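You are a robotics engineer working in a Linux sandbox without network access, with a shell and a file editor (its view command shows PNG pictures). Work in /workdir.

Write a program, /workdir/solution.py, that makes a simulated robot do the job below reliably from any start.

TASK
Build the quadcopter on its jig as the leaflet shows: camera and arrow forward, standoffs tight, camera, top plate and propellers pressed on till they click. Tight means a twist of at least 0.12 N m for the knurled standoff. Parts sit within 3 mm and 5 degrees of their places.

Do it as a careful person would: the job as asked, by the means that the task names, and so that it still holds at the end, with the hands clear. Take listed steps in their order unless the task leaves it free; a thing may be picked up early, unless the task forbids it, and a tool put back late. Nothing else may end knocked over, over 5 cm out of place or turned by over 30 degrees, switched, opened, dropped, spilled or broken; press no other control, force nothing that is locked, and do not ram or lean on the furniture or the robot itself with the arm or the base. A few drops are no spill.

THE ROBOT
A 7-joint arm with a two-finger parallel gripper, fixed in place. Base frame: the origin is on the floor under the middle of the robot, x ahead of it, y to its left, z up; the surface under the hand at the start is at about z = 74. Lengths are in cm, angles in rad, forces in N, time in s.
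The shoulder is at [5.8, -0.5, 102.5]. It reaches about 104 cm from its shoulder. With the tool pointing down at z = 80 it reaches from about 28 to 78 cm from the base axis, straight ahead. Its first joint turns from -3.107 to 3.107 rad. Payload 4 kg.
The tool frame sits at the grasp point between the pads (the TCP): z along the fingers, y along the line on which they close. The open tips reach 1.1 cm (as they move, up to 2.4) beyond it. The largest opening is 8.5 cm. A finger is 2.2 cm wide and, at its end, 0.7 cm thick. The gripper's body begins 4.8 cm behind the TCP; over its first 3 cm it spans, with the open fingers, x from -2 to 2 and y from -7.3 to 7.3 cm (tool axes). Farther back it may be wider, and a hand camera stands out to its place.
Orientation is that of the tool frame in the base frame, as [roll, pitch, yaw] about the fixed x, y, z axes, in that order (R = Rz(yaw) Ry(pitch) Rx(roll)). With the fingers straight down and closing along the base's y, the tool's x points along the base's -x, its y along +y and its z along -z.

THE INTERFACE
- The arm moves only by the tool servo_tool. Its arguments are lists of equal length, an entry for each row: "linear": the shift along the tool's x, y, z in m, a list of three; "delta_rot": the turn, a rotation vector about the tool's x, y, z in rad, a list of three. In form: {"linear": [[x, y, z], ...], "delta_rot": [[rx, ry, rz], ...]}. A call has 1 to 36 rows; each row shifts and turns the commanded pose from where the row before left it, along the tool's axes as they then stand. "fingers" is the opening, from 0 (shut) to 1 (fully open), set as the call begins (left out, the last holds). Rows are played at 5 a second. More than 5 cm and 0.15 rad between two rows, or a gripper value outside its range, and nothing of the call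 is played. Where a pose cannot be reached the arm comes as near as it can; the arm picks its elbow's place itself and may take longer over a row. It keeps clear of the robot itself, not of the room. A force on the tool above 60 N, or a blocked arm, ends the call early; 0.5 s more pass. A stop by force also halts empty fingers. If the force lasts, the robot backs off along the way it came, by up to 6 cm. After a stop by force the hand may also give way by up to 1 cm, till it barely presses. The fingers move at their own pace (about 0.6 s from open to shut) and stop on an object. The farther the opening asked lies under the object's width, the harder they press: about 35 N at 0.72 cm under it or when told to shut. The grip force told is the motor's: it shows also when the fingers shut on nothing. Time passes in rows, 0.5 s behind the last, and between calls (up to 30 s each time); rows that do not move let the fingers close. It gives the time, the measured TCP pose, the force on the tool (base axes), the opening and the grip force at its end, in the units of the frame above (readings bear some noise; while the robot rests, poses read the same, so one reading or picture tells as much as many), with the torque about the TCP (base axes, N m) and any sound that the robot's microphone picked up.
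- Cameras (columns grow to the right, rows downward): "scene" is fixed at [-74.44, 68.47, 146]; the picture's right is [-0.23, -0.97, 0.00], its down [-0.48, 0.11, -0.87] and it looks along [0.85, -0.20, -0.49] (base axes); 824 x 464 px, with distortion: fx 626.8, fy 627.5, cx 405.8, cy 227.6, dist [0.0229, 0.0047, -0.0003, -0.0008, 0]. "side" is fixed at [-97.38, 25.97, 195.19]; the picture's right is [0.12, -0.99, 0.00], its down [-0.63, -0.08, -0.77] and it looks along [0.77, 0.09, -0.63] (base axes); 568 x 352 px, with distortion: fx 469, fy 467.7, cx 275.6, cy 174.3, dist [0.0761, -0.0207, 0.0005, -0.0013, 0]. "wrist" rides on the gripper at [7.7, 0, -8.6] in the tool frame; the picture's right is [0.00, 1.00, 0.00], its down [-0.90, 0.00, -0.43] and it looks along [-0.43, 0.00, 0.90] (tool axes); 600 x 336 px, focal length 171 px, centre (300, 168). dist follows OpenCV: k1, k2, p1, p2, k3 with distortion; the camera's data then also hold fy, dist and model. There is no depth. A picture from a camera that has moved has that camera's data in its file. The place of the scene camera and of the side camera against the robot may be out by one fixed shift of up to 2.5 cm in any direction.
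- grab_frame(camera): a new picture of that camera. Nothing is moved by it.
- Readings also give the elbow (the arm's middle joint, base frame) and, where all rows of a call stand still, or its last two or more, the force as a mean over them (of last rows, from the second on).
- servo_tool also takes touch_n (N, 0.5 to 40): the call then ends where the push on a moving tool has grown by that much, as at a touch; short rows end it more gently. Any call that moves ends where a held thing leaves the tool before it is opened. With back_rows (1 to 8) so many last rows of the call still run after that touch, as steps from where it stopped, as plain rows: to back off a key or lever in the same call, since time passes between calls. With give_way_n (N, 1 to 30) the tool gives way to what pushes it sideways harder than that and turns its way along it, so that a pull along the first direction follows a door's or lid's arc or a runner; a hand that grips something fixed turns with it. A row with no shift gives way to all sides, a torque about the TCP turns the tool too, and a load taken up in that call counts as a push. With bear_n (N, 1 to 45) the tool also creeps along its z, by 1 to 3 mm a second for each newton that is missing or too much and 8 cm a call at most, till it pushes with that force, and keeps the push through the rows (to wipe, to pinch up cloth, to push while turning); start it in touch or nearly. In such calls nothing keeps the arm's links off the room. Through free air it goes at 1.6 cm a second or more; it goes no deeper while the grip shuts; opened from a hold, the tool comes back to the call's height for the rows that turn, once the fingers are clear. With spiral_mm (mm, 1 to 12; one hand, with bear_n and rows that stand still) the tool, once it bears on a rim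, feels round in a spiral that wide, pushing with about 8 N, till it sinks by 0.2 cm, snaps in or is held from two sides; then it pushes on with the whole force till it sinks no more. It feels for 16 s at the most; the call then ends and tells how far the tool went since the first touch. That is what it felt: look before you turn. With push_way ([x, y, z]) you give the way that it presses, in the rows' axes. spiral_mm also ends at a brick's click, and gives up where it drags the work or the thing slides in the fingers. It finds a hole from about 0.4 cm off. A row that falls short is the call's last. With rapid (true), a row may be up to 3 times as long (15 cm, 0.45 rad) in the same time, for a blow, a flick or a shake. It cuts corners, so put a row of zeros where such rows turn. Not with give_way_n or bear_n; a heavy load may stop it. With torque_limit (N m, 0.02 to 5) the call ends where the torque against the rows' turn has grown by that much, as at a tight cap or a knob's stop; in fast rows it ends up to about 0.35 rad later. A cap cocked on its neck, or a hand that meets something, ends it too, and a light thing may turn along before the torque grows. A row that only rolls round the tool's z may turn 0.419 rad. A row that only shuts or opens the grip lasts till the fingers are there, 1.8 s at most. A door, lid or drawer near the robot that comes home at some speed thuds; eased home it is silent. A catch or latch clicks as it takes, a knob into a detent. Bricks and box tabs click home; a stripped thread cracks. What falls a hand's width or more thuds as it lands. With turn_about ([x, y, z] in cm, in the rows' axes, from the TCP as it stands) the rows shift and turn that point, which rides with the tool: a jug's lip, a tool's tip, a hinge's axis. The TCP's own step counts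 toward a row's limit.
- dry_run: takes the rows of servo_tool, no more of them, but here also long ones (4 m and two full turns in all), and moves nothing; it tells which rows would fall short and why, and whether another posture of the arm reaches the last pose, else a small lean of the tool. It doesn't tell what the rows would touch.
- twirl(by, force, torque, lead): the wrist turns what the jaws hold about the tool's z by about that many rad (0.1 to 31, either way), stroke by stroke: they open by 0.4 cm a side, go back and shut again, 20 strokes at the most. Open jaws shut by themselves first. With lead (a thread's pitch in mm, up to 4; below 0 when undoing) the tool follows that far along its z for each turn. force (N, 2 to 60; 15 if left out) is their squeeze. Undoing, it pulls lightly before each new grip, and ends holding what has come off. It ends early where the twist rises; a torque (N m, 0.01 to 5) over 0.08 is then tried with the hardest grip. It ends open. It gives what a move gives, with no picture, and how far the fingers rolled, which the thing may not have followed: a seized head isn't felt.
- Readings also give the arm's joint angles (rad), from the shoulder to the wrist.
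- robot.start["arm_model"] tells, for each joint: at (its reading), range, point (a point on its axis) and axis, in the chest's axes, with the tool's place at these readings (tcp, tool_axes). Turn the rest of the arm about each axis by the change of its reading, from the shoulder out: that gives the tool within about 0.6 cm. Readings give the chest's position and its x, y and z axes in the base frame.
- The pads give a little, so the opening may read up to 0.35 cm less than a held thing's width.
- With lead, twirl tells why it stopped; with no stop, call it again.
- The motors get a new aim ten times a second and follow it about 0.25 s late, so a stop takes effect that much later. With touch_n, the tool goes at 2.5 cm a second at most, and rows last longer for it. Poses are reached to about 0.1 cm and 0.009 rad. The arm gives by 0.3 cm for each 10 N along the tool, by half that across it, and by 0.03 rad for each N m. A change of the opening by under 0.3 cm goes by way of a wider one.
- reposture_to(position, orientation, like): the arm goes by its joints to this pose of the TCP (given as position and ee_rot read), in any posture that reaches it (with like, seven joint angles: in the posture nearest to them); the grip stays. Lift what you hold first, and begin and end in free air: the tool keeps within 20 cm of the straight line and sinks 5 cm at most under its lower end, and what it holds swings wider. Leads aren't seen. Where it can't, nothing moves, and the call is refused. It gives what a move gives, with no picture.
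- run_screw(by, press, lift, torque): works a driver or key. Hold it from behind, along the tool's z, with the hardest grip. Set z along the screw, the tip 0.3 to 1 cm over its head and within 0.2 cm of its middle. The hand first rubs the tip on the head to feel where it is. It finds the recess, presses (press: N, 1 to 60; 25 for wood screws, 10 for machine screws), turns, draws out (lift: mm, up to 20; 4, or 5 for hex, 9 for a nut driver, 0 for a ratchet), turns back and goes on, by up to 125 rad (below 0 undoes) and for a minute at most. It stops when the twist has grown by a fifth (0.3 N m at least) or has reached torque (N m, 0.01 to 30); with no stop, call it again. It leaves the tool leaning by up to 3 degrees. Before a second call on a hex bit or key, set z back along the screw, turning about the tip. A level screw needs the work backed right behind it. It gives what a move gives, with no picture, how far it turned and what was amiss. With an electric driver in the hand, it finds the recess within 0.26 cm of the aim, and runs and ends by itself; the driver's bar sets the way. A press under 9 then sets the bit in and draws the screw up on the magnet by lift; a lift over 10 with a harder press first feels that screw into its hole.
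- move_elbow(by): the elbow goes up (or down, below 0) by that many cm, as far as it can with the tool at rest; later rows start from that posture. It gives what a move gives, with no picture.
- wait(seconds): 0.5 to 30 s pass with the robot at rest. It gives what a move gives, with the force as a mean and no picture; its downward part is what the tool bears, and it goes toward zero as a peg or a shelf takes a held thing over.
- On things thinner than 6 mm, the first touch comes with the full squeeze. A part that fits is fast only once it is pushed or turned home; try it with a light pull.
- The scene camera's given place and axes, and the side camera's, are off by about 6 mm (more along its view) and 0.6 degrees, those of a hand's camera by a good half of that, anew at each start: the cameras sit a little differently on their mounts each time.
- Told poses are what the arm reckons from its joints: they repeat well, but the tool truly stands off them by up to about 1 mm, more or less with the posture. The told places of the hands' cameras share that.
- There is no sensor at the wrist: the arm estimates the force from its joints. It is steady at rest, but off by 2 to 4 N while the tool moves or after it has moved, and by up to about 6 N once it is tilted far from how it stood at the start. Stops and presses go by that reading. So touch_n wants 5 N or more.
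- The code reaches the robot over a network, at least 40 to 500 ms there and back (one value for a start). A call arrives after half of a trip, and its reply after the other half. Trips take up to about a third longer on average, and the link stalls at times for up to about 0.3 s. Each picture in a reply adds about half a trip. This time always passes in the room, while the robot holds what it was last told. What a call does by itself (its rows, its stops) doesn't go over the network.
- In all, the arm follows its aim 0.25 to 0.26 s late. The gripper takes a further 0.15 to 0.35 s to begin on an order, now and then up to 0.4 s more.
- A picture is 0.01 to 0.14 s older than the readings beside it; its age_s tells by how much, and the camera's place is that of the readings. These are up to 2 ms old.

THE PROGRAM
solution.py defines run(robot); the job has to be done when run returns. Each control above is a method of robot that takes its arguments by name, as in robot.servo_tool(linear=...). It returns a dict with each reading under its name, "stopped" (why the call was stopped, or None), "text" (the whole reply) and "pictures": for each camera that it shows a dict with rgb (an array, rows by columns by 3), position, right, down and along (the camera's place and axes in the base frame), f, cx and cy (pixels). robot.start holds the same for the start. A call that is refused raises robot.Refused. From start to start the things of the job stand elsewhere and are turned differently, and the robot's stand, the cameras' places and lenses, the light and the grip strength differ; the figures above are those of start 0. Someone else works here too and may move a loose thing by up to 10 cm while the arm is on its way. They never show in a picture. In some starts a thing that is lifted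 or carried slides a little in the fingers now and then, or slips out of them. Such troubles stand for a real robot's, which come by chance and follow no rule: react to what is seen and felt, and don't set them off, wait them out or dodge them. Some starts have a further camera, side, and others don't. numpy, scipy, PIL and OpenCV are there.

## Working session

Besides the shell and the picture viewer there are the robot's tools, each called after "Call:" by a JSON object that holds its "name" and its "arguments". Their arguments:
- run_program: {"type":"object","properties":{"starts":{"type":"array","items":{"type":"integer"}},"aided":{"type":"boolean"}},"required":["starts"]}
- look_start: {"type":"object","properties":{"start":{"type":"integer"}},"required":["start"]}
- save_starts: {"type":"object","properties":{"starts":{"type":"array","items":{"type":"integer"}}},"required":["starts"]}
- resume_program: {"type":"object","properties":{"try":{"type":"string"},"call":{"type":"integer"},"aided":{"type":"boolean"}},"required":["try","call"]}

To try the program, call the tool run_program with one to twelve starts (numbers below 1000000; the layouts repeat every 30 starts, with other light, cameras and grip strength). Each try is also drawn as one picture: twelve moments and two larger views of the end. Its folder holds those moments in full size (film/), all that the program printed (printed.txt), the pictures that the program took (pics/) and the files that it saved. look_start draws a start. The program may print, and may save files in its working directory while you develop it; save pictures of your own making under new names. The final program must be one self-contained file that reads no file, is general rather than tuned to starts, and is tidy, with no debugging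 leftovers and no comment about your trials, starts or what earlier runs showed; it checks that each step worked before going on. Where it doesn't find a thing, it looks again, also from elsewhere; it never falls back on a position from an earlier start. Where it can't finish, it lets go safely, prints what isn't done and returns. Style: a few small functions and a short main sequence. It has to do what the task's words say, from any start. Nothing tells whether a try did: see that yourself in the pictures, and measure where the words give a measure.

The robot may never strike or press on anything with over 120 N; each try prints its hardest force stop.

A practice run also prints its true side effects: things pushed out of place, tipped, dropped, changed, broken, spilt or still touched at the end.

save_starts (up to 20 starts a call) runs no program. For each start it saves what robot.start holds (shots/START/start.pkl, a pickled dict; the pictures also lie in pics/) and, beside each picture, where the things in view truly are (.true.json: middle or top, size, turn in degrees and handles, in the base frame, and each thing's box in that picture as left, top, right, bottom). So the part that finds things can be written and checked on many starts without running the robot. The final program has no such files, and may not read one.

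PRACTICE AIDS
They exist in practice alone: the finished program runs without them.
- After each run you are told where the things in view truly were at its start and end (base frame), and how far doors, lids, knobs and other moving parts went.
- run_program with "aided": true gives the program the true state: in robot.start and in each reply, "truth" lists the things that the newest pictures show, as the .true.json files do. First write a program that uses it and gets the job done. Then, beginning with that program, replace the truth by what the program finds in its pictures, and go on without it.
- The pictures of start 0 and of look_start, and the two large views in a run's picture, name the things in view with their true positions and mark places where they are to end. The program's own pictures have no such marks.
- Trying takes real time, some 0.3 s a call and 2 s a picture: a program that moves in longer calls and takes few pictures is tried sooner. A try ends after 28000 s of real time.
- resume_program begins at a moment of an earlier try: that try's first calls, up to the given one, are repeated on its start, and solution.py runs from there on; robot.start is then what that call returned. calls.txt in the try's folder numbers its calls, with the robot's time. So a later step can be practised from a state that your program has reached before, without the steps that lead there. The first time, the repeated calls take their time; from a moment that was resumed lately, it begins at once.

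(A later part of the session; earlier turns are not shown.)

```bash
cd /workdir/dev && cat s4_hand.py s0_dev.py; ls /workdir; ls /workdir/tries 2>/dev/null | tail -30
```

```text
# ---------------------------------------------------------------- the arm

SHOULDER = np.array([6, 0, 102.5])
UPPER_ARM, FOREARM, WRIST = 42.1, 31.4, 30.95
NEAREST, FARTHEST = 25.5, 72.5
LEFTMOST = 1.8  # The robot's mast stands beyond this bearing.
DOWN = pose(turn=np.pi * X)


def bearing(T):
    """The direction in which the arm stretches out for this pose of the tool."""
    wrist = place(T, -WRIST * Z) - SHOULDER
    return np.arctan2(wrist[1], wrist[0])


def lean_and_heading(T):
    lean = swing(Z, -T[:3, 2])
    ahead = pose(turn=-lean) @ T[:, 0]
    return lean, np.arctan2(ahead[1], ahead[0])


def tool_pose(at, heading, lean=(0, 0, 0)):
    return pose(at, lean) @ yawed(heading) @ DOWN


def between(A, B, step=4.5, turn=0.14):
    """Poses from A to B. The hand turns the way that keeps the last joint off its stop."""
    (lean_a, heading_a), (lean_b, heading_b) = lean_and_heading(A), lean_and_heading(B)
    heading_a, heading_b = (bearing(T) + wrap(h - bearing(T)) for T, h in ((A, heading_a), (B, heading_b)))
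    if abs(wrap(heading_b - heading_a)) < 0.1 and norm((B - A)[:3, 3]) < 10:
        heading_b = heading_a + wrap(heading_b - heading_a)
    angle = abs(heading_b - heading_a) + norm(lean_b - lean_a)
    count = int(max(norm((B - A)[:3, 3]) / step, angle / turn)) + 1
    return [tool_pose((A + t * (B - A))[:3, 3], heading_a + t * (heading_b - heading_a), lean_a + t * (lean_b - lean_a))
            for t in np.arange(1, count + 1) / count]


class Hand:
    """The robot. `tool` is the measured pose of the TCP, `aim` the commanded one."""

    def __init__(self, robot):
        self.robot, self.clicks = robot, 0
        self.model, self.chest = robot.start["arm_model"], pose(robot.start["chest position"])
        self.read(robot.start)
        self.aim, self.mount = self.tool, Mount(inv(self.tool) @ told_pose(robot.start["pictures"]["wrist"]))

    def read(self, reply):
        self.tool = pose(reply["position"], Rotation.from_euler("xyz", reply["ee_rot"]).as_rotvec())
        self.width, self.force = reply["gripper_width"], np.array(reply["contact_force"])
        self.joints, self.text, self.stopped = np.array(reply["joint angles"]), reply["text"], reply["stopped"]
        self.clicks += bool(re.search("heard:.*(snap|click)", self.text))
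        self.time = reply['time_s']; _TRUTH[:] = reply.get('truth') or _TRUTH; heard(self)  #dev

    def rows(self, poses):
        steps = [inv(A) @ B for A, B in zip([self.aim, *poses], poses)]
        return dict(linear=[(S[:3, 3] / 100).tolist() for S in steps], delta_rot=[turn_of(S).tolist() for S in steps])

    def play(self, poses, **options):
        """Move through the poses. Tells whether all of them were played."""
        for first in range(0, len(poses), 36):
            chunk = poses[first:first + 36]
            self.read(self.robot.servo_tool(**self.rows(chunk), **options))
            if self.stopped or "out of reach" in self.text:
                self.aim = self.tool
                return False
            self.aim = chunk[-1]
        return True

    def go(self, *goals, step=4.5, **options):
        poses = [T for A, B in zip([self.aim, *goals], goals) for T in between(A, B, step, 0.145)]
        done = self.play(poses, **options)
        if "touch_n" not in options and norm((self.tool - self.aim)[:3, 3]) > 0.2:
            self.aim = self.tool
        return done

    def open(self, width, rows=1, rise=0):
        self.play([shifted(self.aim, rise * Z)] * rows, fingers=float(np.clip(width / 8.5, 0, 1)))

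    def look(self, bench=None):
        """Take a picture. It is taken in free air, where the tool is at its aim."""
        reply = self.robot.grab_frame(camera="wrist")
        keep(reply, self)  #dev
        if self.twisted: note(' joints', self.joints.round(2))  #dev
        view = View(reply["pictures"]["wrist"], self.tool, self.width, self.mount, bench)
        self.aim = self.tool = view.tool
        return view

    @property
    def twisted(self):
        return abs(self.joints[2]) > 0.7 or abs(self.joints[4]) > 1.3 or abs(self.joints[6]) > 3

    def kinematics(self, joints):
        """The pose of the tool at these joint angles."""
        model, T = self.model, self.chest
        for angle, at, point, axis in zip(joints, model["at"], model["point"], model["axis"]):
            T = T @ about(np.array(point), [(angle - at) * np.array(axis)])[0]
        return T @ pose(model["tcp"], Rotation.from_matrix(np.transpose(model["tool_axes"])).as_rotvec())

    def reposture(self, joints):
        """Go to these joint angles. Tells whether there was a way."""
        goal = self.kinematics(joints)
        angles = Rotation.from_matrix(goal[:3, :3]).as_euler("xyz")
        try:
            self.read(self.robot.reposture_to(position=goal[:3, 3].tolist(), orientation=angles.tolist(), like=joints.tolist()))
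        except self.robot.Refused:
            note('refused', self.joints.round(2), joints.round(2))  #dev
            return False
        self.aim = self.tool
        return True

    def unfold(self, azimuth):
        """Bring the elbow up and the arm into one plane. Where the whole way is refused, a part of it is gone first."""
        home = np.array([np.clip(azimuth, -1.2, 1.2), 0.25, 0, 1.55, 0, 1.34, 0])
        for _ in range(4):
            moved = any(self.reposture(self.joints + share * (home - self.joints)) for share in np.linspace(1, 0.1, 10))
            if not moved or abs(self.joints - home).max() < 0.6:
                break
import pickle as _pk, time as _tm  #dev
_N = [0, '']  #dev
_LOG = ['log.txt']  #dev
def note(*a): print(f'[{_N[0]}]', *a, file=open(_LOG[0], 'a'))  #dev
def fm(g): return '[' + ' '.join('%.1f' % x for x in np.r_[g[:3] * 10, np.degrees(g[3:])]) + ']'  #dev
def fp(T): return '(%.1f %.1f %.2f y%.0f t%.0f)' % (*T[:3, 3], np.degrees(np.arctan2(T[1, 0], T[0, 0])), np.degrees(tilt_of(T)))  #dev
def extra(h): return ' / '.join(l for l in h.text.split('\n') if not l.startswith(('time_s', 'position', 'ee_rot', 'contact_f', 'ft_t', 'gripper_w', 'grip_f', 'joint', 'elbow', 'chest', 'mean f'))).split('; the commanded')[0].replace('the force on the tool changed by as much as was asked', 'TOUCH')[:250]  #dev
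def keep(reply, h):  #dev
    _TRUTH[:] = reply.get('truth') or []; _N[0] += 1; p = dict(reply['pictures']['wrist']); p['rgb'] = cv2.imencode('.png', np.uint8(p['rgb']))[1]  #dev
    _pk.dump((p, h.tool, h.width, dict(vars(h.mount)), reply.get('truth'), state()), open(f'v{_N[0]:03d}.pkl', 'wb'))  #dev
_W = []  #dev
def state():  #dev
    if not _W: return None  #dev
    w = _W[0]; b = w.bench; f = lambda L: [(t.kind.name, t.T, t.trust) for t in L]  #dev
    return dict(jig=b.jig, leaflet=b.leaflet, loose=f(b.loose), built=f(b.built), load=f([w.load] if w.load else []), width=w.grip_width, time=w.hand.time)  #dev
def heard(h):  #dev
    if (h.stopped and 'changed by as much' not in h.stopped and 'torque asked' not in h.stopped) or norm(h.force) > 28: note('  STOP', h.force.round(0), extra(h)[:160], 't %.1f' % h.time)  #dev
    for l in h.text.split('\n'):  #dev
        if l.startswith('heard'): note('  ~', l[:60], 't %.1f' % h.time)  #dev
VERBOSE = 0  #dev
_TRUTH = []  #dev
_NAMES = {'antenna top plate': 'top plate', 'blue motor arm': 'blue arm', 'red motor arm': 'red arm', 'blue speed controller board': 'speed controller', 'green flight controller board': 'flight controller', 'knurled standoff': 'standoff', 'orange nose camera': 'camera', 'studded bottom plate': 'bottom plate'}  #dev
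def off_truth(t):  #dev
    c = [u for u in _TRUTH if _NAMES.get(u['name'], u['name']) == t.kind.name]  #dev
    if not c: return ''  #dev
    w = place(t.T, t.shape.corners); m = (w.min(0) + w.max(0)) / 2 if 0 else t.middle  #dev
    u = min(c, key=lambda u: norm(np.array(u['centre']) - m)); d = (np.array(u['centre']) - m) * 10  #dev
    return '' if norm(d) > 50 else 'T(%.0f %.0f %.0f t%s)' % (*d, u.get('tilt', 0))  #dev
def report(b):  #dev
    note('leaflet', fp(inv(b.jig) @ b.leaflet), 'missing', [(k.name, n) for k, n in (b.wanted() - Counter(t.kind for t in b.loose)).items()], 'weak', [(t.kind.name, round(t.trust, 2)) for t in b.loose if t.trust < .3])  #dev
    _pk.dump((b.jig, b.leaflet, [(t.kind.name, t.T, t.trust) for t in b.loose]), open(f'bench{_N[0]:03d}.pkl', 'wb'))  #dev
def finish(w):  #dev
    w.look(); print('built', len(w.bench.built), 't %.0f cpu %.0f' % (w.hand.time, _tm.process_time()))  #dev
_DROP = [0.0, None]  #dev
def forced_drop(w, path):  #dev
    if not w.load or not _DROP[0]: return  #dev
    if _DROP[1] is None: _DROP[1] = np.random.default_rng(int(abs(w.hand.joints.sum()) * 1e5))  #dev
    if len(path) < 4 or _DROP[1].random() > _DROP[0]: return  #dev
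    h = w.hand; k = int(_DROP[1].integers(1, len(path) - 1)); rest = path[k:k + 2]  #dev
    h.go(*path[:k], step=4.9); h.go(*rest, step=4.9, fingers=min(1, (w.grip_width + 1.2) / 8.5)); h.open(0, 2)  #dev
    note('!! FORCED DROP', w.load.kind.name, fp(inv(w.bench.jig) @ h.tool @ w.load.T), 'w %.1f' % h.width)  #dev
    h.stopped = 'left the tool' if h.width < 0.5 * w.grip_width else None; w.check_load()  #dev
dev
pics
runs
shots
solution.py
start0
```

```bash
cd /workdir/dev && cat s7_plan.py
```

```text
# ---------------------------------------------------------------- planning

CARRY = 9.5
PLAY = 0.9
STEEPEST = 1.0
AROUND = np.arange(16) * np.pi / 8
MAP_CORNER, MAP_CELL, MAP_SIZE = np.array([-32, -67]), 0.5, (124, 268)


def posture_cost(T):
    """How awkward these poses of the tool are for the arm; inf where it can't take them."""
    up, ahead = -T[..., :3, 2], T[..., :3, 0]
    wrist = T[..., :3, 3] + WRIST * up - SHOULDER
    span, azimuth = norm(wrist), np.arctan2(wrist[..., 1], wrist[..., 0])
    droop = np.arccos(np.clip((span ** 2 + FOREARM ** 2 - UPPER_ARM ** 2) / (2 * span * FOREARM), -1, 1))
    pitch = np.arcsin(wrist[..., 2] / span) - droop
    flat = (up[..., 0] + 1j * up[..., 1]) * np.exp(-1j * azimuth)
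    wrist_bend = (flat.real + 1j * up[..., 2]) * -np.exp(-1j * pitch)
    level = ahead - ahead[..., 2:] / (1.000001 + up[..., 2:]) * (up + Z)
    heading = wrap(np.arctan2(level[..., 1], level[..., 0]) - azimuth)
    lean = np.arccos(np.clip(up[..., 2], -1, 1))
    roll = abs(heading - 0.4 * flat.imag) + 0.4 * lean
    able = ((span > NEAREST) & (span < FARTHEST) & (azimuth < LEFTMOST) & (wrist_bend.real > -0.35) & (roll < 2.8)
            & (lean < STEEPEST + 0.15))
    strain = (0.4 * ramp(span, FARTHEST - 3, FARTHEST) + 0.5 * ramp(roll, 2, 2.8) + 0.8 * ramp(wrist_bend.imag, -0.1, 0.3)
              + 0.4 * ramp(azimuth, LEFTMOST - 0.4, LEFTMOST))
    return np.where(able, lean + strain, np.inf)


def within_reach(T):
    """The pose, shifted toward or away from the shoulder if need be."""
    wrist = place(T, -WRIST * Z) - SHOULDER
    near, far = (np.sqrt(max(span ** 2 - wrist[2] ** 2, 400)) for span in (NEAREST, FARTHEST))
    radius = norm(wrist[:2])
    return shifted(T, wrist * [1, 1, 0] * (np.clip(radius, near, far) / radius - 1))


def lowest(T, corners):
    return (T[..., 2, :3] @ corners.T).min(-1) + T[..., 2, 3]


def hull_of(width):
    return hand_shape(round(min(width, 8.5), 1))


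def clearance(T, width, cloud):
    """The gap between the hand and the points that it does not pass over."""
    hull = hull_of(width)
    local = place(inv(T), cloud[cloud[:, 2] > lowest(T, hull.corners) - 0.02])
    return hull.depth(local[(abs(local[:, :2]) < 11).all(1)]).min(initial=9)


def crowding(T, width, cloud):
    """The cost of working the fingers here; inf where they would hit something."""
    room = min(clearance(T, width + PLAY, cloud), clearance(T, width, cloud))
    return np.inf if room < 0.08 else 1.5 * ramp(room, 0.7, 0) ** 2


def cheapest(costs, more, patience):
    """The index at which cost and further cost are least, or None. The further cost is worked out only where it matters."""
    best, least = None, np.inf
    for i in np.argsort(costs)[:patience]:
        if costs[i] >= least:
            break
        if (total := costs[i] + more(i)) < least:
            best, least = i, total
    return best


def grounded(T, shape, level=0):
    return shifted(T, (level - lowest(T, shape.corners)) * Z)


def setting_down(kind, held, width, give=0.0):
    """The most upright way to let go of a held part on the bench: its pose then, the rest it falls to, and the cost."""
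    for rest, steepest in product(kind.rests, STEEPEST + give - np.arange(4) * 0.06):
        lean = swing(-(rest @ inv(held))[:3, 2], Z)
        excess = max(norm(lean) - steepest, 0)
        T = grounded(pose(turn=unit(lean) * excess) @ rest, kind.shape)
        steady = max(kind.steady, 0.4 * (tilt_of(rest) > 0.1))
        if excess < steady + 0.06 + give and lowest(T @ inv(held), hull_of(width).corners) > -0.08 - 3 * give:
            return T, rest, tilt_of(rest) + 0.5 * excess
    return grounded(kind.rests[0], kind.shape), kind.rests[0], np.inf


class Grip:
    """A pose of the tool in a part's frame."""

    def __init__(self, kind, T, width, cost):
        self.kind, self.pose, self.width = kind, T, width
        self.lean = np.arccos(np.clip(-T[2, 2], -1, 1))
        blind = T[:2, 0] @ T[:2, 3] > 5
        self.cost = cost + 0.3 * blind

    @cached_property
    def extra(self):
        """What it costs if the grip can't stand the part upright; inf if the hand would hit the part itself."""
        cloud = place(inv(self.pose), self.kind.shape.cloud)
        if any(hull_of(self.width + play).depth(cloud).min() < room for play, room in ((0, -.05), (.3, .03), (PLAY, .03))):
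            return np.inf
        return 2 * setting_down(self.kind, inv(self.pose), self.width)[2]


@lru_cache(None)
def pad_poses(width, height, steep):
    """Poses of the tool on a handle, leaning about the line of closing, each with what it costs."""
    line, poses = np.linspace(0.01, height, 12)[:, None] * Z, []
    for flip, lean in product((0, np.pi), np.arange(-9, 10) * np.pi / 18):
        T = yawed(flip) @ DOWN @ pose(turn=lean * Y)
        low = -np.sign(T[2, 0] + 1e-9)
        corner, inward = (1.1 * low, 0, reach_of_tips(width)), -low * np.sign(T[0, 0])
        aslant = steep and abs(lean) > 0.6
        offsets = (.9, .6, .3, -.3, -.6) if aslant else [max(0.3, 1.1 - 1.7 * abs(lean))] * int(abs(lean) < 0.9)
        for offset, level in product(offsets, (-.4, 0, .2, .4, .6)[1 - aslant:]):
            G = pose((-inward * offset, 0, level * height)) @ T @ inv(pose(corner))
            on_pad = place(inv(G), line)
            share = np.mean((abs(on_pad[:, 0]) < 1.11) & (on_pad[:, 2] < corner[2]))
            if share > 0.3:
                poses.append((G, 0.5 * abs(lean) + 3 * (1 - share) ** 2 + 0.2 * abs(level)))
    return poses


@lru_cache(None)
def grips_of(kind):
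    return [Grip(kind, frame @ G, width, cost + more) for frame, width, height, cost in kind.handles
            for G, more in pad_poses(width, height, len(kind.rests) > 1)]


def righting_grips(kind, rest):
    """Poses of the tool, one of each direction, that take a part from this rest and can stand it upright."""
    rest, poses = grounded(rest, kind.shape), {}
    for grip in grips_of(kind):
        direction = tuple(grip.pose[:3, :3].round(2).ravel())
        if direction not in poses and grip.lean < STEEPEST + kind.steady + 0.06:
            if lowest(rest @ grip.pose, hull_of(grip.width).corners) > 0.05 and grip.extra < 1.5:
                poses[direction] = rest @ grip.pose
    return np.reshape(list(poses.values()), (-1, 4, 4))


@lru_cache(None)
def pushers():
    """Openings and poses of the tool for a push along x at the origin: with both fingers shut, or with one of them alone."""
    both = [(0, tool_pose((0, 0, 0), quarter) @ pose(turn=lean * Y) @ pose(-reach_of_tips(0) * Z))
            for quarter, lean in product(QUARTERS, (0, .4, -.4, .8, -.8))]
    alone = [(8.5, tool_pose((0, 0, 0), side * np.pi / 2, -lean * Y) @ pose((0, side * 4.25, -reach_of_tips(8.5))))
             for side, lean in product((1, -1), (0, .6, .8, 1))]
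    return both + alone


Plan = namedtuple("Plan", "grip seat cost")
Stroke = namedtuple("Stroke", "start end width drags")


def choose_grip(thing, cloud, floor, failures, seats=None):
    """The cheapest grip on the thing. With seats, only one that also works at one of them."""
    limit = 0.01 if thing.kind is STANDOFF else 0.36
    grips = [grip for grip in grips_of(thing.kind) if seats is None or grip.lean < limit]
    if seats is not None and any(sits_over(thing, seat) for seat in seats):
        seats = seats[[np.argmax(seats[:, :3, 0] @ thing.T[:3, 0])]]
    poses = np.array([grip.pose for grip in grips])
    tools = thing.T @ poses
    costs = [grip.cost for grip in grips] + posture_cost(tools) + 0.1 * posture_cost(shifted(tools, 3 * Z))
    for T in failures:
        costs += 1.2 * (norm(tools[:, :3, 3] - T[:3, 3]) < 1.5) * (abs(tools[:, :3, 1] @ T[:3, 1]) > 0.95)
    there = np.zeros((1, len(grips)))
    if seats is not None:
        there = posture_cost(seats[:, None] @ poses) + posture_cost(shifted(seats[:, None] @ poses, 3 * Z))
    near = cloud[norm(cloud - thing.middle) < 40]
    best = Plan(None, None, np.inf)
    for i in np.argsort(costs + there.min(0)):
        grip = grips[i]
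        if costs[i] + there[:, i].min() >= best.cost:
            break
        if lowest(tools[i], hull_of(grip.width).corners) < floor or costs[i] + grip.extra >= best.cost:
            continue
        cost = costs[i] + grip.extra + crowding(tools[i], grip.width, near)
        for k in np.argsort(there[:, i]):
            if cost + there[k, i] < best.cost:
                seat = None if seats is None else seats[k]
                total = cost + there[k, i] + (0 if seat is None else crowding(seat @ grip.pose, grip.width, cloud))
                if total < best.cost:
                    best = Plan(grip, seat, total)
    return best


def sits_over(thing, seat):
    """Whether the part is already on the studs, pins or socket of its seat."""
    off = gap(thing.T, seat, thing.shape.middle)
    turned = 0 if thing.kind.spins else abs(off[5])
    return norm(off[:2]) < 0.25 and -0.4 < off[2] < thing.kind.entry and tilt_of(thing.T) < 0.12 and turned < 0.08


def overhang(upper, lower):
    """How many points of one thing lie over the other."""
    if norm(upper.middle - lower.middle) > upper.shape.radius + lower.shape.radius:
        return 0
    eye, points = place(inv(lower.T), lower.middle + 1000 * Z), place(inv(lower.T), upper.cloud)
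    distance = lower.shape.cast(eye, unit(points - eye))[0]
    return np.sum(np.isfinite(distance) & (distance > norm(points - eye)))


class Bench:
    """What is known of the bench: the jig, the leaflet, the loose parts and the fitted ones."""

    def __init__(self, jig, leaflet):
        self.jig, self.leaflet, self.floor = jig, leaflet, jig[2, 3]
        self.loose, self.built, self.lifted = [], [], []
        self.failures, self.doubts, self.bad_spots, self.mishaps = [], [], [], []
        self.fixed = [(JIG, jig), (RACKS, jig)]
        self.fixed_cloud = np.vstack([place(T, shape.cloud) for shape, T in [*self.fixed, (LEAFLET_ROOM, leaflet)]])
        self.airframe = [Thing(kind, jig @ seat) for kind, seat in STEPS]

    def bodies(self, without=None):
        return self.fixed + bodies(thing for thing in self.built + self.loose if thing is not without)

    def cloud(self, things):
        return np.vstack([self.fixed_cloud, *(thing.cloud for thing in self.built + things)])

    def others(self, thing):
        return [other for other in self.loose if other is not thing]

    def wanted(self):
        return Counter(kind for kind, _ in STEPS) - Counter(thing.kind for thing in self.built)

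    def update(self, views, point=None, radius=65):
        """Find the loose parts anew, all of them or those round a point."""
        middle = np.zeros(2) if point is None else place(inv(self.jig), point)[:2]
        low, high = np.maximum(middle - radius, (-30, -64)), np.minimum(middle + radius, (25, 64))
        near = [thing for thing in self.loose if abs(place(inv(self.jig), thing.middle)[:2] - middle).max() < radius]
        far = [thing for thing in self.loose if thing not in near]
        seated = self.seated(views) if abs(middle).max() < radius else []
        for view in views:
            view.confine([(BENCH_TOP, self.jig)])
            view.disregard([(LEAFLET_ROOM, self.leaflet), (CLUTTER, self.jig), *bodies(self.built + seated + far)])
        unseen = self.wanted() - Counter(thing.kind for thing in far if thing.trust > 0.4 and not self.doubted(thing))
        fresh = seated + detect(self.wanted(), views, self.jig, low, (*high, 8 if self.built else 4),
                                self.fixed + bodies(self.built + far), near, set(self.wanted()) - set(unseen))
        ranked = sorted(fresh + far, key=lambda thing: self.doubted(thing) - thing.trust - 0.25 * (thing in fresh))
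        self.loose = [thing for kind, count in self.wanted().items() for thing in [t for t in ranked if t.kind is kind][:count]]
        return [thing for thing in fresh if thing in self.loose]

    def seated(self, views):
        """The next plate or board, if it lies on its seat. A search misses it there, since it leaves the airframe out."""
        seat = self.airframe[len(self.built)]
        if seat.kind not in (CLAMP, CONTROLLER, FLIGHT, TOP):
            return []
        views = best_views(views, seat.middle)
        T, share = identify(seat, views, self.fixed + bodies(self.built), self.floor)
        off = gap(T, seat.T, seat.shape.middle)
        colours = evidence(CRADLE if seat.kind is CLAMP else seat.shape, T[None], views)[1][0]
        note(' seated?', fm(off), 'sup %.2f col %.2f' % (share, colours))  #dev
        return [Thing(seat.kind, T, share)] if share > 0.35 and colours > 0.1 and off[2] > -0.4 and norm(off[:2]) < 3 else []

    def doubted(self, thing):
        """Whether eyes or fingers have twice failed to find such a part here."""
        return sum(doubt.kind is thing.kind and norm(doubt.middle - thing.middle) < 2.5 for doubt in self.doubts) > 1

    def lying_on(self, thing):
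        return [other for other in self.others(thing) if overhang(other, thing) > max(3, overhang(thing, other))]

    def plan(self, thing, seats=None):
        return choose_grip(thing, self.cloud(self.others(thing)), self.floor, self.failures, seats)

    def first_to_move(self, thing, waiting=()):
        """The part that has to go first for this one to come free: itself, one on it, one beside it, or None."""
        hindering, free = self.lying_on(thing), self.plan(thing).grip is not None
        if not free and (grip := choose_grip(thing, self.cloud([]), self.floor, self.failures).grip):
            hindering += sorted(self.others(thing), key=lambda t: clearance(thing.T @ grip.pose, grip.width + PLAY, t.cloud))[:1]
        for other in hindering:
            if other not in waiting and (first := self.first_to_move(other, (*waiting, thing))):
                return first
        return thing if free else None

    def in_the_way(self, seat):
        """The loose parts that are on the jig or close to a seat."""
        def on_jig(thing):
            return abs(place(inv(self.jig), thing.cloud)[:, :2]).max(1).min() < 9.5

        return [t for t in self.loose if (on_jig(t) or seat.distance(t.cloud).min() < 1) and not self.doubted(t)]

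    def scraping(self, points, shift, things):
        """How much the points come up against the jig, the airframe and these things on a straight way."""
        cloud = self.cloud(things)
        path = points + np.linspace(0, shift, 2 + int(norm(shift) / 0.4))[:, None]
        gaps = KDTree(cloud[cloud[:, 2] > points[:, 2].min() + 0.3]).query(path, distance_upper_bound=3)[0]
        return np.exp(-gaps / 0.4).sum() / len(points)

    def way_out(self, points):
        """The shifts that bring these points off a peg and out from under the airframe, if they are under it."""
        roof = self.heights(bodies(self.built), -1)
        shifts = [polar(reach, angle) for reach in np.arange(0, 14, 0.5) for angle in AROUND]
        free = [shift for shift in shifts if (points[:, 2] > roof[self.cells(points + shift)]).all()]
        if points[:, 2].min() > self.floor + 2.2 or not free or not free[0].any():
            return []
        airframe = KDTree(np.vstack([thing.cloud for thing in self.built]))
        rise = next((z for z in (1, 0.6, 0.3) if airframe.query(points + z * Z)[0].min() > 0.3), 0.15) * Z
        return [rise, min(free[:80], key=lambda shift: self.scraping(points + rise, shift, self.loose))]

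    def stroke(self, thing, ways, rise):
        """The best stroke that pushes the thing from behind or drags it by its top. None if the fingers have no room."""
        others, points = self.others(thing), thing.cloud
        cloud, bottom, top = self.cloud(others), points[:, 2].min(), points[:, 2].max()
        cloud = cloud[(cloud[:, 2] > bottom + 0.2) & (norm(cloud - thing.middle) < 30)]
        contacts = [(False, side * Y, bottom + share * min(top - bottom, 2), 0.1 * share + 0.4 * abs(side))
                    for side, share in product((0, .9, -.9, 1.8, -1.8), (.25, .55))]
        contacts += [(True, np.array([ahead, side, 0]), top - 0.6, 1 + 9 * rise + 0.3 * (ahead + abs(side)))
                     for ahead, side in product((0, .7, 1.4), (0, .9, -.9))]
        reaches, tree, tries, costs = np.arange(8) * 0.4, KDTree(cloud[:, :2]), [], []
        for way in ways:
            gaps = tree.query((points + reaches[:, None, None] * way)[..., :2])[0]
            hemmed = 2 * (3 - np.minimum(gaps, 3).mean(1)) + 0.2 * reaches[::-1]
            toll = self.scraping(points, 2 * way, others) + hemmed.min() + CHANCE.uniform(0, 0.5)
            frame = pose(thing.middle, np.arctan2(way[1], way[0]) * Z)
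            for (width, T), (drags, offset, level, cost) in product(pushers(), contacts):
                start = grounded(frame @ shifted(T, offset), hull_of(width), level)
                tries.append((start, width, drags, way, hemmed - hemmed.min()))
                costs.append(toll + cost + rise * abs(T[0, 1]) + 0.04 * width)

        def path(T, width, drags, way, _):
            while clearance(T, width, points) < 0.25:
                T = shifted(T, 0.1 * Z if drags else -0.2 * way)
            poses = (shifted(T, reach * (way + rise * Z) - 0.45 * drags * Z) for reach in reaches)
            return list(takewhile(lambda T: clearance(T, width, cloud) > 0.1, poses))

        def shortfall(i):
            poses, (_, width, drags, _, losses) = path(*tries[i]), tries[i]
            if len(poses) < 3 or clearance(poses[2], width, points) > 0:
                return np.inf
            if drags and lowest(poses[0], hull_of(width).corners) < top - 0.65:
                return np.inf
            return losses[len(poses) - 1] + ramp(clearance(poses[0], width, cloud), 0.7, 0) ** 2

        best = cheapest(costs + posture_cost(np.array([T for T, *_ in tries])), shortfall, len(tries))
        if best is not None:
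            poses = path(*tries[best])
            return Stroke(poses[0], poses[-1], *tries[best][1:3])

    def cells(self, points):
        """Where the points are on a map of the bench."""
        index = np.int32((place(inv(self.jig), points)[..., :2] - MAP_CORNER) / MAP_CELL)
        return tuple(np.moveaxis(np.clip(index, 0, np.array(MAP_SIZE) - 1), -1, 0))

    def heights(self, things, least):
        """A map of the tops of these bodies."""
        heights = np.full(MAP_SIZE, self.floor + least)
        for cloud in (place(T, shape.cloud) for shape, T in things):
            np.maximum.at(heights, self.cells(cloud), cloud[:, 2])
        return heights

    def ceiling(self):
        """A map of the height at which a part can be carried."""
        return cv2.dilate(self.heights([*self.bodies(), (CLUTTER, self.jig)], 3.9), np.ones((13, 13))) + 1.3

    def room(self):
        """A map of the distance from anything that a part should not be put on."""
        free = np.zeros(MAP_SIZE, np.uint8)
        free[28:110, 8:-8] = 1
        unsearched = self.lifted if len(self.loose) + len(self.built) + 1 < len(STEPS) else []
        free[self.cells(self.cloud(self.loose + self.airframe + unsearched))] = 0
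        return cv2.distanceTransform(cv2.erode(free, np.ones((2, 2))), cv2.DIST_L2, 3) * MAP_CELL

    def free_spot(self, load, width, start):
        """A pose on the bare bench for the held part, from which it is easy to take again."""
        room, (release, rest, _) = self.room(), setting_down(load.kind, load.T, width, 0.06)
        spots = place(self.jig, np.array(list(product(np.arange(-16, 23, 1.0), np.arange(-60, 60, 1.0), [0]))))
        away = norm((spots - SHOULDER)[:, :2])
        spots = spots[(room[self.cells(spots)] > 1.5) & (away > 32) & (away < 66)]
        frames = turned_at_random(6000, np.pi)
        frames[:, :3, 3] = CHANCE.choice(spots, len(frames))
        frames = frames @ pose(-place(release, load.shape.middle) * [1, 1, 0])
        poses, rim = frames @ release, thinned(load.shape.cloud, 1.5)
        gaps = room[self.cells(np.einsum("nij,mj->nmi", poses[:, :3, :3], rim) + poses[:, None, :3, 3])].min(1)
        tools = poses @ inv(load.T)
        costs = (posture_cost(tools) + 0.1 * posture_cost(shifted(tools, 6 * Z)) + 3 * ramp(gaps, 4, 0) ** 2
                 + 0.008 * norm(tools[:, :3, 3] - start) + ramp(norm((poses[:, :3, 3] - SHOULDER)[:, :2]), 64, 72))
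        if tilt_of(rest) > 0.1:
            costs += posture_cost(frames[:, None] @ righting_grips(load.kind, rest)).min(1, initial=4) + 2 * ramp(gaps, 7, 0)
        for point in self.bad_spots:
            costs += 2 * (norm(poses[:, :3, 3] - point) < 8)
        cloud, costs = self.cloud(self.loose), costs + 50 * (gaps < 0.4)
        return poses[cheapest(np.minimum(costs, 999), lambda i: min(crowding(tools[i], width, cloud), 9), 600)]
```

```bash
cd /workdir/runs; ls | tail -40; cd /workdir/dev; cat callno.py; grep -n "pressed\|bear\|click\|snap" ../runs/024_start31/log.txt | tail -30; sed -n 575,600p ../runs/024_start31/calls.txt | cut -c1-200
```

```text
021_start27
021_start28
021_start29
021_start3
021_start5
022_start11
022_start12
022_start13
022_start15
022_start17
022_start2
022_start6
022_start7
022_start8
022_start9
023_start9
024_start30
024_start31
024_start33
024_start34
024_start35
024_start36
024_start37
024_start39
024_start44
024_start45
024_start47
024_start49
025_start32
025_start38
025_start40
025_start41
025_start42
025_start43
025_start46
025_start48
025_start50
025_start51
025_start52
025_start53
import sys,glob
d=sorted(glob.glob(f'/workdir/runs/{sys.argv[1]}*_start{sys.argv[2]}'))[-1]
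g=[l.split() for l in open(d+'/calls.txt') if 'grab_frame' in l]
for n in sys.argv[3:]: print(d.split('/')[-1],'picture',n,'is call',g[int(n)-1][:2])
158:[125]  bear 15 {} [-5. -1. 14.] 
159:[125]   ~ heard: snap t 1445.6
160:[125]  pressed [0.1 0.6 0.8 0.4 -0.3 0.2]
194:[149]   ~ heard: snap t 1572.5
195:[149]  down [-0.3 0.3 0.4 -0.1 -0.0 -0.1] [-3.  0.  3.] heard: snap
207:[159]   ~ heard: snap t 1622.2
208:[159]  bear 15 {} [-6. -2. 16.] heard: snap
209:[159]  pressed [0.9 0.2 -1.2 0.3 -0.2 -0.1]
223:[169]  bear 15 {} [-7. -2. 16.] 
224:[169]  pressed [0.5 -0.6 -1.2 -0.1 -0.1 0.1]
225:[169]  bear 25 {} [-10.  -4.  25.] 
226:[169]  pressed [1.3 0.6 -1.2 0.0 -0.2 0.2]
228:[169]  bear 35 {} [-14.  -6.  35.] 
229:[169]  pressed [1.3 0.6 -1.2 0.1 -0.2 0.2]
242:[179]   ~ heard: snap t 1743.7
243:[179]  down [0.3 0.3 -1.2 0.0 -0.0 0.0] [-1.  1.  0.] heard: snap
254:[189]   ~ heard: snap t 1790.7
255:[189]  down [0.2 -0.0 -1.2 -0.0 -0.1 -0.2] [-4.  1.  3.] heard: snap
575 1657.5 s servo_tool
576 1658.9 s servo_tool
577 1660.7 s servo_tool
578 1662.4 s servo_tool
579 1663.6 s servo_tool
580 1663.9 s grab_frame
581 1668.7 s servo_tool
582 1669.8 s servo_tool
583 1670.1 s grab_frame
584 1672.9 s servo_tool
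585 1673.9 s servo_tool
586 1675.9 s servo_tool
587 1678.3 s servo_tool
588 1679.3 s servo_tool
589 1681.7 s servo_tool
590 1682.7 s servo_tool
591 1685.1 s servo_tool
592 1686.1 s servo_tool
593 1688.9 s servo_tool
594 1690.7 s servo_tool
595 1693.2 s servo_tool
596 1694.6 s servo_tool
597 1695.7 s servo_tool
598 1696.0 s grab_frame
599 1698.8 s servo_tool
600 1699.1 s grab_frame
```

```bash
cd /workdir/runs; sed -n 186,260p 024_start31/log.txt | cut -c1-220; ls 024_start31 | grep -v '^v[0-9]' ; grep -n -B3 -A12 "bear 25" 025_start43/log.txt 025_start51/log.txt | cut -c1-200
```

```text
[146]  fit top plate (10.9 38.3 -0.00 y44 t0) sup 0.92 
[146]  plan direct at -0.0 -0.0 2.5 w 4.0 lean 0 cost 0.00
[147]  hover col 0.88 sup 0.81 n 223
[147]  fit top plate (10.9 38.3 -0.00 y44 t0) sup 0.90 
[147]  shut 3.96 of 4.00 [-3.  0. -0.]
[148]  held [-0.0 -1.0 0.5 -0.2 -0.3 -0.4] sup 0.71 w 3.96 
[149]   wide 0.54 0.54
[149]  held [0.0 -0.1 0.2 -0.3 0.1 0.1] sup 0.55 w 3.96 
[149]   ~ heard: snap t 1572.5
[149]  down [-0.3 0.3 0.4 -0.1 -0.0 -0.1] [-3.  0.  3.] heard: snap
[150]  end [-0.4 0.4 0.0 -0.5 0.4 -0.0] sup 0.59 rival 0.00 col 0.84 
[150] == blue propeller t 1577 cpu 70
[153]  seat [1.3 0.4 -0.2 0.0 -0.0 0.9] sup 0.85
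[156]  fit blue propeller (-2.0 15.9 0.02 y-3 t0) sup 0.94 
[156]  plan direct at -0.0 -0.0 2.5 w 1.8 lean 0 cost 0.00
[157]  hover col 0.78 sup 0.86 n 215
[157]  fit blue propeller (-2.0 15.9 0.02 y-3 t0) sup 0.93 
[157]  shut 1.80 of 1.80 [-4.  1. -0.]
[158]  held [0.4 -0.1 0.0 0.1 0.1 -0.0] sup 0.91 w 1.80 
[159]  held [0.1 -0.1 -0.2 -0.1 -0.5 -0.0] sup 0.79 w 1.80 
[159]  down [0.6 0.2 -0.2 0.3 -0.1 -0.1] [-3. -1.  2.] 
[159]   ~ heard: snap t 1622.2
[159]  bear 15 {} [-6. -2. 16.] heard: snap
[159]  pressed [0.9 0.2 -1.2 0.3 -0.2 -0.1]
[159]  centre [-2.2 -0.6 -0. ] [0. 1. 6.] 
[160]  end [-0.8 -0.4 0.2 -0.9 0.4 -0.1] sup 0.81 rival 0.76 col 0.86 
[160] == red propeller t 1629 cpu 72
[163]  seat [0.0 1.9 0.2 0.0 -0.0 0.8] sup 0.80
[166]  fit red propeller (16.2 -29.2 0.02 y-95 t0) sup 0.92 
[166]  plan direct at 0.0 0.0 2.5 w 1.8 lean 0 cost 0.00
[167]  hover col 0.90 sup 0.93 n 215
[167]  fit red propeller (16.2 -29.2 0.02 y-95 t0) sup 0.93 
[167]  shut 1.80 of 1.80 [-3.  1.  1.]
[168]  held [0.0 0.5 -0.0 -0.3 0.1 0.0] sup 0.91 w 1.80 
[169]   wide 0.22 0.77
[169]  held [0.0 0.0 -0.7 0.2 -0.7 -9.2] sup 0.82 w 1.76 
[169]  down [0.6 -0.5 -0.6 0.1 0.0 0.1] [-2.  1.  2.] 
[169]  bear 15 {} [-7. -2. 16.] 
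[169]  pressed [0.5 -0.6 -1.2 -0.1 -0.1 0.1]
[169]  bear 25 {} [-10.  -4.  25.] 
[169]  pressed [1.3 0.6 -1.2 0.0 -0.2 0.2]
[169]   STOP [-14.  -6.  35.]  t 1685.1
[169]  bear 35 {} [-14.  -6.  35.] 
[169]  pressed [1.3 0.6 -1.2 0.1 -0.2 0.2]
[169]  centre [-1.3 -2.4 -0. ] [-0.  2.  8.] 
[170]  end [-0.5 -0.8 -0.1 -0.6 0.3 0.4] sup 0.91 rival 0.82 col 0.76 
[170] == blue propeller t 1696 cpu 76
[173]  seat [-1.4 -0.1 -0.0 -0.0 0.0 0.7] sup 0.80
[176]  fit blue propeller (16.3 8.5 0.14 y120 t6) sup 0.89 
[176]  plan direct at -0.0 0.0 2.9 w 1.8 lean 0 cost 0.77
[177]  hover col 0.71 sup 0.74 n 155
[177]  fit blue propeller (16.3 8.5 0.13 y120 t5) sup 0.87 
[177]  shut 1.80 of 1.80 [-2.  1.  0.]
[177]  way out [[0.0, 0.0, 1.0], [-2.5, 2.5, 0.0]]
[178]  held [0.2 -0.5 0.1 0.2 -0.3 0.5] sup 0.90 w 1.80 
[179]  held [0.0 0.1 -0.2 0.1 -0.3 0.0] sup 0.77 w 1.80 
[179]   ~ heard: snap t 1743.7
[179]  down [0.3 0.3 -1.2 0.0 -0.0 0.0] [-1.  1.  0.] heard: snap
[180]  end [-0.1 0.3 -0.8 -0.3 0.8 0.0] sup 0.89 rival 0.83 col 0.85 
[180] == red propeller t 1748 cpu 80
[183]  seat [0.4 -2.0 0.3 -0.0 0.0 1.1] sup 0.85
[186]  fit red propeller (10.8 -48.4 0.03 y11 t0) sup 0.93 
[186]  plan direct at -0.0 -0.0 2.5 w 1.8 lean 0 cost 0.13
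[187]  hover col 0.79 sup 0.90 n 215
[187]  fit red propeller (10.8 -48.4 0.03 y11 t0) sup 0.94 
[187]  shut 1.80 of 1.80 [-2. -0. -1.]
[188]  held [-0.0 0.1 0.0 0.1 -0.1 -0.0] sup 0.93 w 1.80 
[189]  held [0.2 0.0 -0.1 -0.1 -0.1 -0.0] sup 0.80 w 1.80 
[189]   ~ heard: snap t 1790.7
[189]  down [0.2 -0.0 -1.2 -0.0 -0.1 -0.2] [-4.  1.  3.] heard: snap
[189]  centre [-0.5  2.  -0. ] [-2. -1.  0.] 
[190]  end [2.3 0.5 3.0 -2.8 -1.0 -0.3] sup 0.71 rival 0.73 col 0.75 
[193]  end [-0.7 0.3 -1.6 -1.5 0.3 -0.6] sup 0.83 rival 0.71 col 0.77 
bench022.pkl
calls.txt
film
film.png
log.txt
pics
printed.txt
solution.py
025_start43/log.txt-283-[212]  down [0.2 0.1 -1.0 -0.0 -0.1 0.2] [-3.  1.  2.] 
025_start43/log.txt-284-[212]  bear 15 {} [-5.  2. 15.] 
025_start43/log.txt-285-[212]  pressed [0.1 0.0 -1.0 -0.1 -0.2 0.2]
025_start43/log.txt:286:[212]  bear 25 {} [-7.  3. 25.] 
025_start43/log.txt-287-[212]  pressed [-0.0 0.1 -1.1 -0.0 -0.1 0.2]
025_start43/log.txt-288-[212]   STOP [-8.  4. 35.]  t 2073.6
025_start43/log.txt-289-[212]  bear 35 {} [-8.  4. 35.] 
025_start43/log.txt-290-[212]  pressed [-0.0 0.1 -1.1 -0.0 -0.1 0.3]
025_start43/log.txt-291-[212]  centre [-1.1  1.8 -0. ] [-0.  1. -0.] 
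025_start43/log.txt-292-[213]  end [-0.4 0.2 0.6 0.5 1.1 4.4] sup 0.88 rival 0.84 col 0.77 
025_start43/log.txt-293-[213] == red propeller t 2084 cpu 86
025_start43/log.txt-294-[216]  seat [0.5 0.5 0.3 0.0 0.0 0.4] sup 0.81
025_start43/log.txt-295-[219]  fit red propeller (22.1 -9.4 0.04 y-65 t0) sup 0.90 
025_start43/log.txt-296-[219]  plan direct at 0.0 0.0 3.2 w 1.8 lean 0 cost 0.50
025_start43/log.txt-297-[220]  hover col 0.82 sup 0.75 n 296
025_start43/log.txt-298-[220]  fit red propeller (22.1 -9.4 0.04 y-65 t0) sup 0.90 
--
025_start51/log.txt-345-[264]  down [-0.2 -0.3 -0.1 0.0 -0.3 -0.3] [2. 3. 1.] 
025_start51/log.txt-346-[264]  bear 15 {} [-2. -1. 16.] 
025_start51/log.txt-347-[264]  pressed [0.4 -0.0 -0.7 -0.1 0.0 -0.3]
025_start51/log.txt:348:[264]  bear 25 {} [-5. -2. 24.] 
025_start51/log.txt-349-[264]  pressed [0.3 -0.4 -0.7 -0.0 -0.1 -0.3]
025_start51/log.txt-350-[264]   STOP [-7. -9. 35.]  t 2056.8
025_start51/log.txt-351-[264]  bear 35 {} [-7. -9. 35.] 
025_start51/log.txt-352-[264]  pressed [0.6 -0.4 -0.8 0.3 0.2 -0.3]
025_start51/log.txt-353-[264]  centre [ 1.5  0.1 -0. ] [-2. -1. 12.] 
025_start51/log.txt-354-[265]  end [-0.6 0.8 1.3 1.1 -4.5 -0.8] sup 0.70 rival 0.67 col 0.84 
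025_start51/log.txt-355-[268]  end [0.3 0.2 -2.1 0.0 1.7 -0.5] sup 0.77 rival 0.67 col 0.79 
025_start51/log.txt-356-[268] == red propeller t 2071 cpu 115
025_start51/log.txt-357-[271]  seat [0.2 -0.8 -0.7 -0.0 -0.0 0.0] sup 0.83
025_start51/log.txt-358-[274]  fit red propeller (18.6 -36.2 0.04 y7 t0) sup 0.94 T(1 -2 -1 t0)
025_start51/log.txt-359-[274]  plan direct at -0.0 -0.0 2.5 w 1.8 lean 0 cost 0.06
025_start51/log.txt-360-[275]  hover col 0.78 sup 0.85 n 224
```

```bash
cd /workdir/runs; grep -n "^\[1[12][0-9]\]\|^\[13[0-9]\]" 025_start53/log.txt | cut -c1-200 | head -60; cd ../dev; python3 callno.py 025 53 123 126 129; cat lib.py | head -60
```

```text
131:[112] look round [ 0. -3.  1.] [('red pr', 0.51), ('red pr', 0.51), ('stando', 0.37)]
132:[115]  fit standoff (-0.4 -4.8 1.50 y-2 t98) sup 0.80 T(0 0 1 t90)
133:[115]  plan aside at 0.0 2.1 3.0 w 1.6 lean 90 cost 3.86
134:[116]  hover col 0.84 sup 0.60 n 62
135:[116]  fit standoff (-0.4 -4.8 1.45 y-3 t94) sup 0.79 T(0 0 0 t90)
136:[116]  shut 1.48 of 1.60 [ 2. -1.  0.]
137:[117]  held [-0.2 -0.5 -0.0 0.0 1.1 1.2] sup 0.82 w 1.48 T(0 0 1 t90)
138:[118]  held [-0.1 -0.1 0.2 -0.0 1.9 -0.3] sup 0.87 w 1.48 T(1 -1 1 t80)
139:[118]  aside (17.8 32.4 0.59 y173 t84) [0.3 -0.6 -0.7 0.7 0.1 -0.1] [-1.  0.  5.]
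140:[121]  fit standoff (20.9 -30.8 0.04 y42 t2) sup 0.84 T(0 0 0 t0)
141:[121]  plan direct at -0.0 -0.0 4.3 w 1.6 lean 0 cost 0.04
142:[122]  hover col 0.61 sup 0.76 n 60
143:[122]  fit standoff (20.9 -30.8 0.04 y39 t2) sup 0.85 T(0 0 0 t0)
144:[122]  shut 1.48 of 1.60 [0. 0. 0.]
145:[123]  held [0.1 0.0 0.1 -0.2 0.3 -0.0] sup 0.83 w 1.48 T(0 1 1 t0)
146:[123] !! FORCED DROP standoff [ 1.6 -3.6 10.2] w 0.0
147:[123] !! the part slipped out 
148:[126] look round [ 2. -4.  1.] [('red pr', 0.53), ('red pr', 0.58), ('stando', 0.41)]
149:[129]  fit standoff (2.0 -4.2 1.16 y-51 t88) sup 0.82 T(2 1 2 t90)
150:[129]  shove 0.0 0 (2.0 -4.2 1.16 y-51 t88) (2.4 -6.5 3.92 y-67 t157) [1.1 2.6 0. ]
151:[132]  fit standoff (1.1 -4.6 1.26 y-54 t92) sup 0.84 T(-0 -0 2 t90)
152:[132]  shove 0.0 0 (1.1 -4.6 1.26 y-54 t92) (2.1 -6.4 3.11 y-112 t180) [1.8 0.8 0. ]
153:[135]  fit standoff (-0.1 -3.9 0.89 y-35 t84) sup 0.81 T(0 0 3 t90)
154:[135]  shove 0.0 0 (-0.1 -3.9 0.89 y-35 t84) (1.0 -6.1 3.08 y-90 t180) [2. 2. 0.]
155:[138]  fit standoff (-3.5 -5.0 3.24 y-80 t158) sup 0.43 T(-1 3 -4 t90)
156:[138] !! no way to take the part 
025_start53 picture 123 is call ['426', '776.6']
025_start53 picture 126 is call ['437', '790.1']
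025_start53 picture 129 is call ['443', '798.2']
import sys,glob,os,pickle,json,time; sys.path.insert(0,'/workdir/dev')
from u import sheet,gain,truth,P
for f in ['s1_shapes.py','s0_dev.py']+sorted(os.path.basename(f) for f in glob.glob('/workdir/dev/s[2-9]_*.py')): exec(compile(open('/workdir/dev/'+f).read(),f,'exec'))
_LOG[0]='/dev/stdout'
np.set_printoptions(precision=2,suppress=True,linewidth=200)
def rd(run,start=None): return sorted(glob.glob(f'/workdir/runs/{run}*'+(f'_start{start}' if start is not None else '')))[-1]
def raw(d,n):
    p,tool,w,m,tr,*st=pickle.load(open(f'{d}/v{n:03d}.pkl','rb')); p['state']=st[0] if st else None; p['rgb']=cv2.imdecode(p['rgb'],1); return p,tool,w,m,tr
def lv(d,n,mount=None,bench=None):
    p,tool,w,m,tr=raw(d,n)
    if mount is None:
        mount=Mount(inv(tool)@told_pose(p))
        if isinstance(m,dict): vars(mount).update(m)
        else: mount.error=m
    st=p['state']; v=View(p,tool,w,mount,bench or (st and (BENCH,st['jig']))); v.truth=tr; v.n=n; v.state=st; return v
def things(L): return [Thing(next(k for k in KINDS if k.name==n),T,t) for n,T,t in L]
def bench_of(st):
    b=Bench(st['jig'],st['leaflet']); b.loose=things(st['loose']); b.built=things(st['built']); return b
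def pics(d,ns,cols=4,box=(150,40,450,280),fx=1.5,path='/tmp/a.png'):
    L=[]
    for n in ns:
        im=np.ascontiguousarray(gain(raw(d,n)[0]['rgb'],1.35)[box[1]:box[3],box[0]:box[2]]); cv2.putText(im,str(n),(3,14),0,.5,(255,0,255),1); L.append(im)
    sheet(L,cols,path,fx)
NAMES={'antenna top plate':TOP,'blue motor arm':ARMS[0],'red motor arm':ARMS[1],'blue propeller':PROPELLERS[0],'red propeller':PROPELLERS[1],'blue speed controller board':CONTROLLER,'clamp plate':CLAMP,'green flight controller board':FLIGHT,'knurled standoff':STANDOFF,'orange nose camera':CAMERA,'studded bottom plate':BOTTOM}
KINDS=list(NAMES.values())
def draw(v,bs,fx=2,g=1.25,col=(0,255,0)):
    im=cv2.resize(gain(v.rgb,g),None,fx=fx,fy=fx,interpolation=cv2.INTER_CUBIC)
    for sh,T in bs:
        idx=outline(sh,T,v,[])[0]
        for p in v.pixels(place(T,sh.edge[idx])): im[int((p[1]+.5)*fx),int((p[0]+.5)*fx)]=col
    return im
def mosaic(V,J,things,c=.2,extra=()):
    x,y=np.meshgrid(np.arange(-32,28,c),np.arange(-62,62,c),indexing='ij'); G=place(J,np.dstack([x,y,0*x+.7]))
    acc=np.zeros(x.shape+(3,)); W=np.zeros(x.shape)
    for v in V:
        w=v.lookup(v.open,G)/(norm(G-v.eye)/(v.eye[2]-74))**24; acc+=v.colours(v.pixels(G))*w[...,None]; W+=w
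    im=np.uint8(np.clip(acc/(W[...,None]+1e-30)*170,0,255)); px=lambda p:np.int32(((place(inv(J),p)[...,:2]+[32,62])/c)[...,::-1])
    for sh,T in [(t.shape,t.T) for t in things]+list(extra):
        for cs,_ in sh.pieces: cv2.polylines(im,[cv2.convexHull(px(place(T,cs)))],True,(0,255,0),1)
    for t in things: cv2.putText(im,'%s%.0f'%(t.kind.name.split()[-1][:1]+t.kind.name[:2],t.trust*100),tuple(map(int,px(t.middle)+[8,-8])),0,.4,(255,0,255),1)
    return im
PAL=np.array([[255,0,0],[0,80,255],[0,200,0],[255,128,0],[0,0,0],[255,230,0]],float)
def classes(v):
    L=LIKE[:6][:,v.codes]; im=np.einsum('phw,pc->hwc',L,PAL)+(1-L.sum(0).clip(0,1))[...,None]*190; im[v.codes==0]=(255,180,255); return np.uint8(im.clip(0,255))
def zoom(v,c,r,im=None,size=230):
    p=v.pixels(np.array(c,float)); h=r*v.focal/((c-v.eye)@v.camera[:3,2]); k=size/2/h
    im=np.uint8(np.clip(v.rgb/v.white*170,0,255)) if im is None else im; f=im.shape[0]/v.rgb.shape[0]
    return cv2.warpAffine(im,np.array([[k/f,0,size/2-k*p[0]+(k/f-k)*.5],[0,k/f,size/2-k*p[1]+(k/f-k)*.5]]),(size,size),flags=cv2.INTER_LINEAR)
def overlay(v,bs,c,r,size=300,others=(),reach=2):
    """zoomed crop with model edges: green = found, magenta = not"""
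    im=np.ascontiguousarray(zoom(v,c,r,size=size)); p=v.pixels(np.array(c,float)); k=size/2/(r*v.focal/((c-v.eye)@v.camera[:3,2]))
    for sh,T in bs:
        e=Edges(sh,T,v,others,reach)
        if not len(e.points): continue
        h=ramp(e.quality,.05,.3)*ramp(abs(e.misfit(T)),1.3,.5)
        for q,hh in zip((v.pixels(place(T,e.points))-p)*k+size/2,h): cv2.circle(im,(int(q[0]),int(q[1])),1,(0,255,0) if hh>.5 else (255,0,255),-1)
    return im
def label(im,t): cv2.putText(im,str(t),(3,13),0,.42,(255,255,0),1); return im
```

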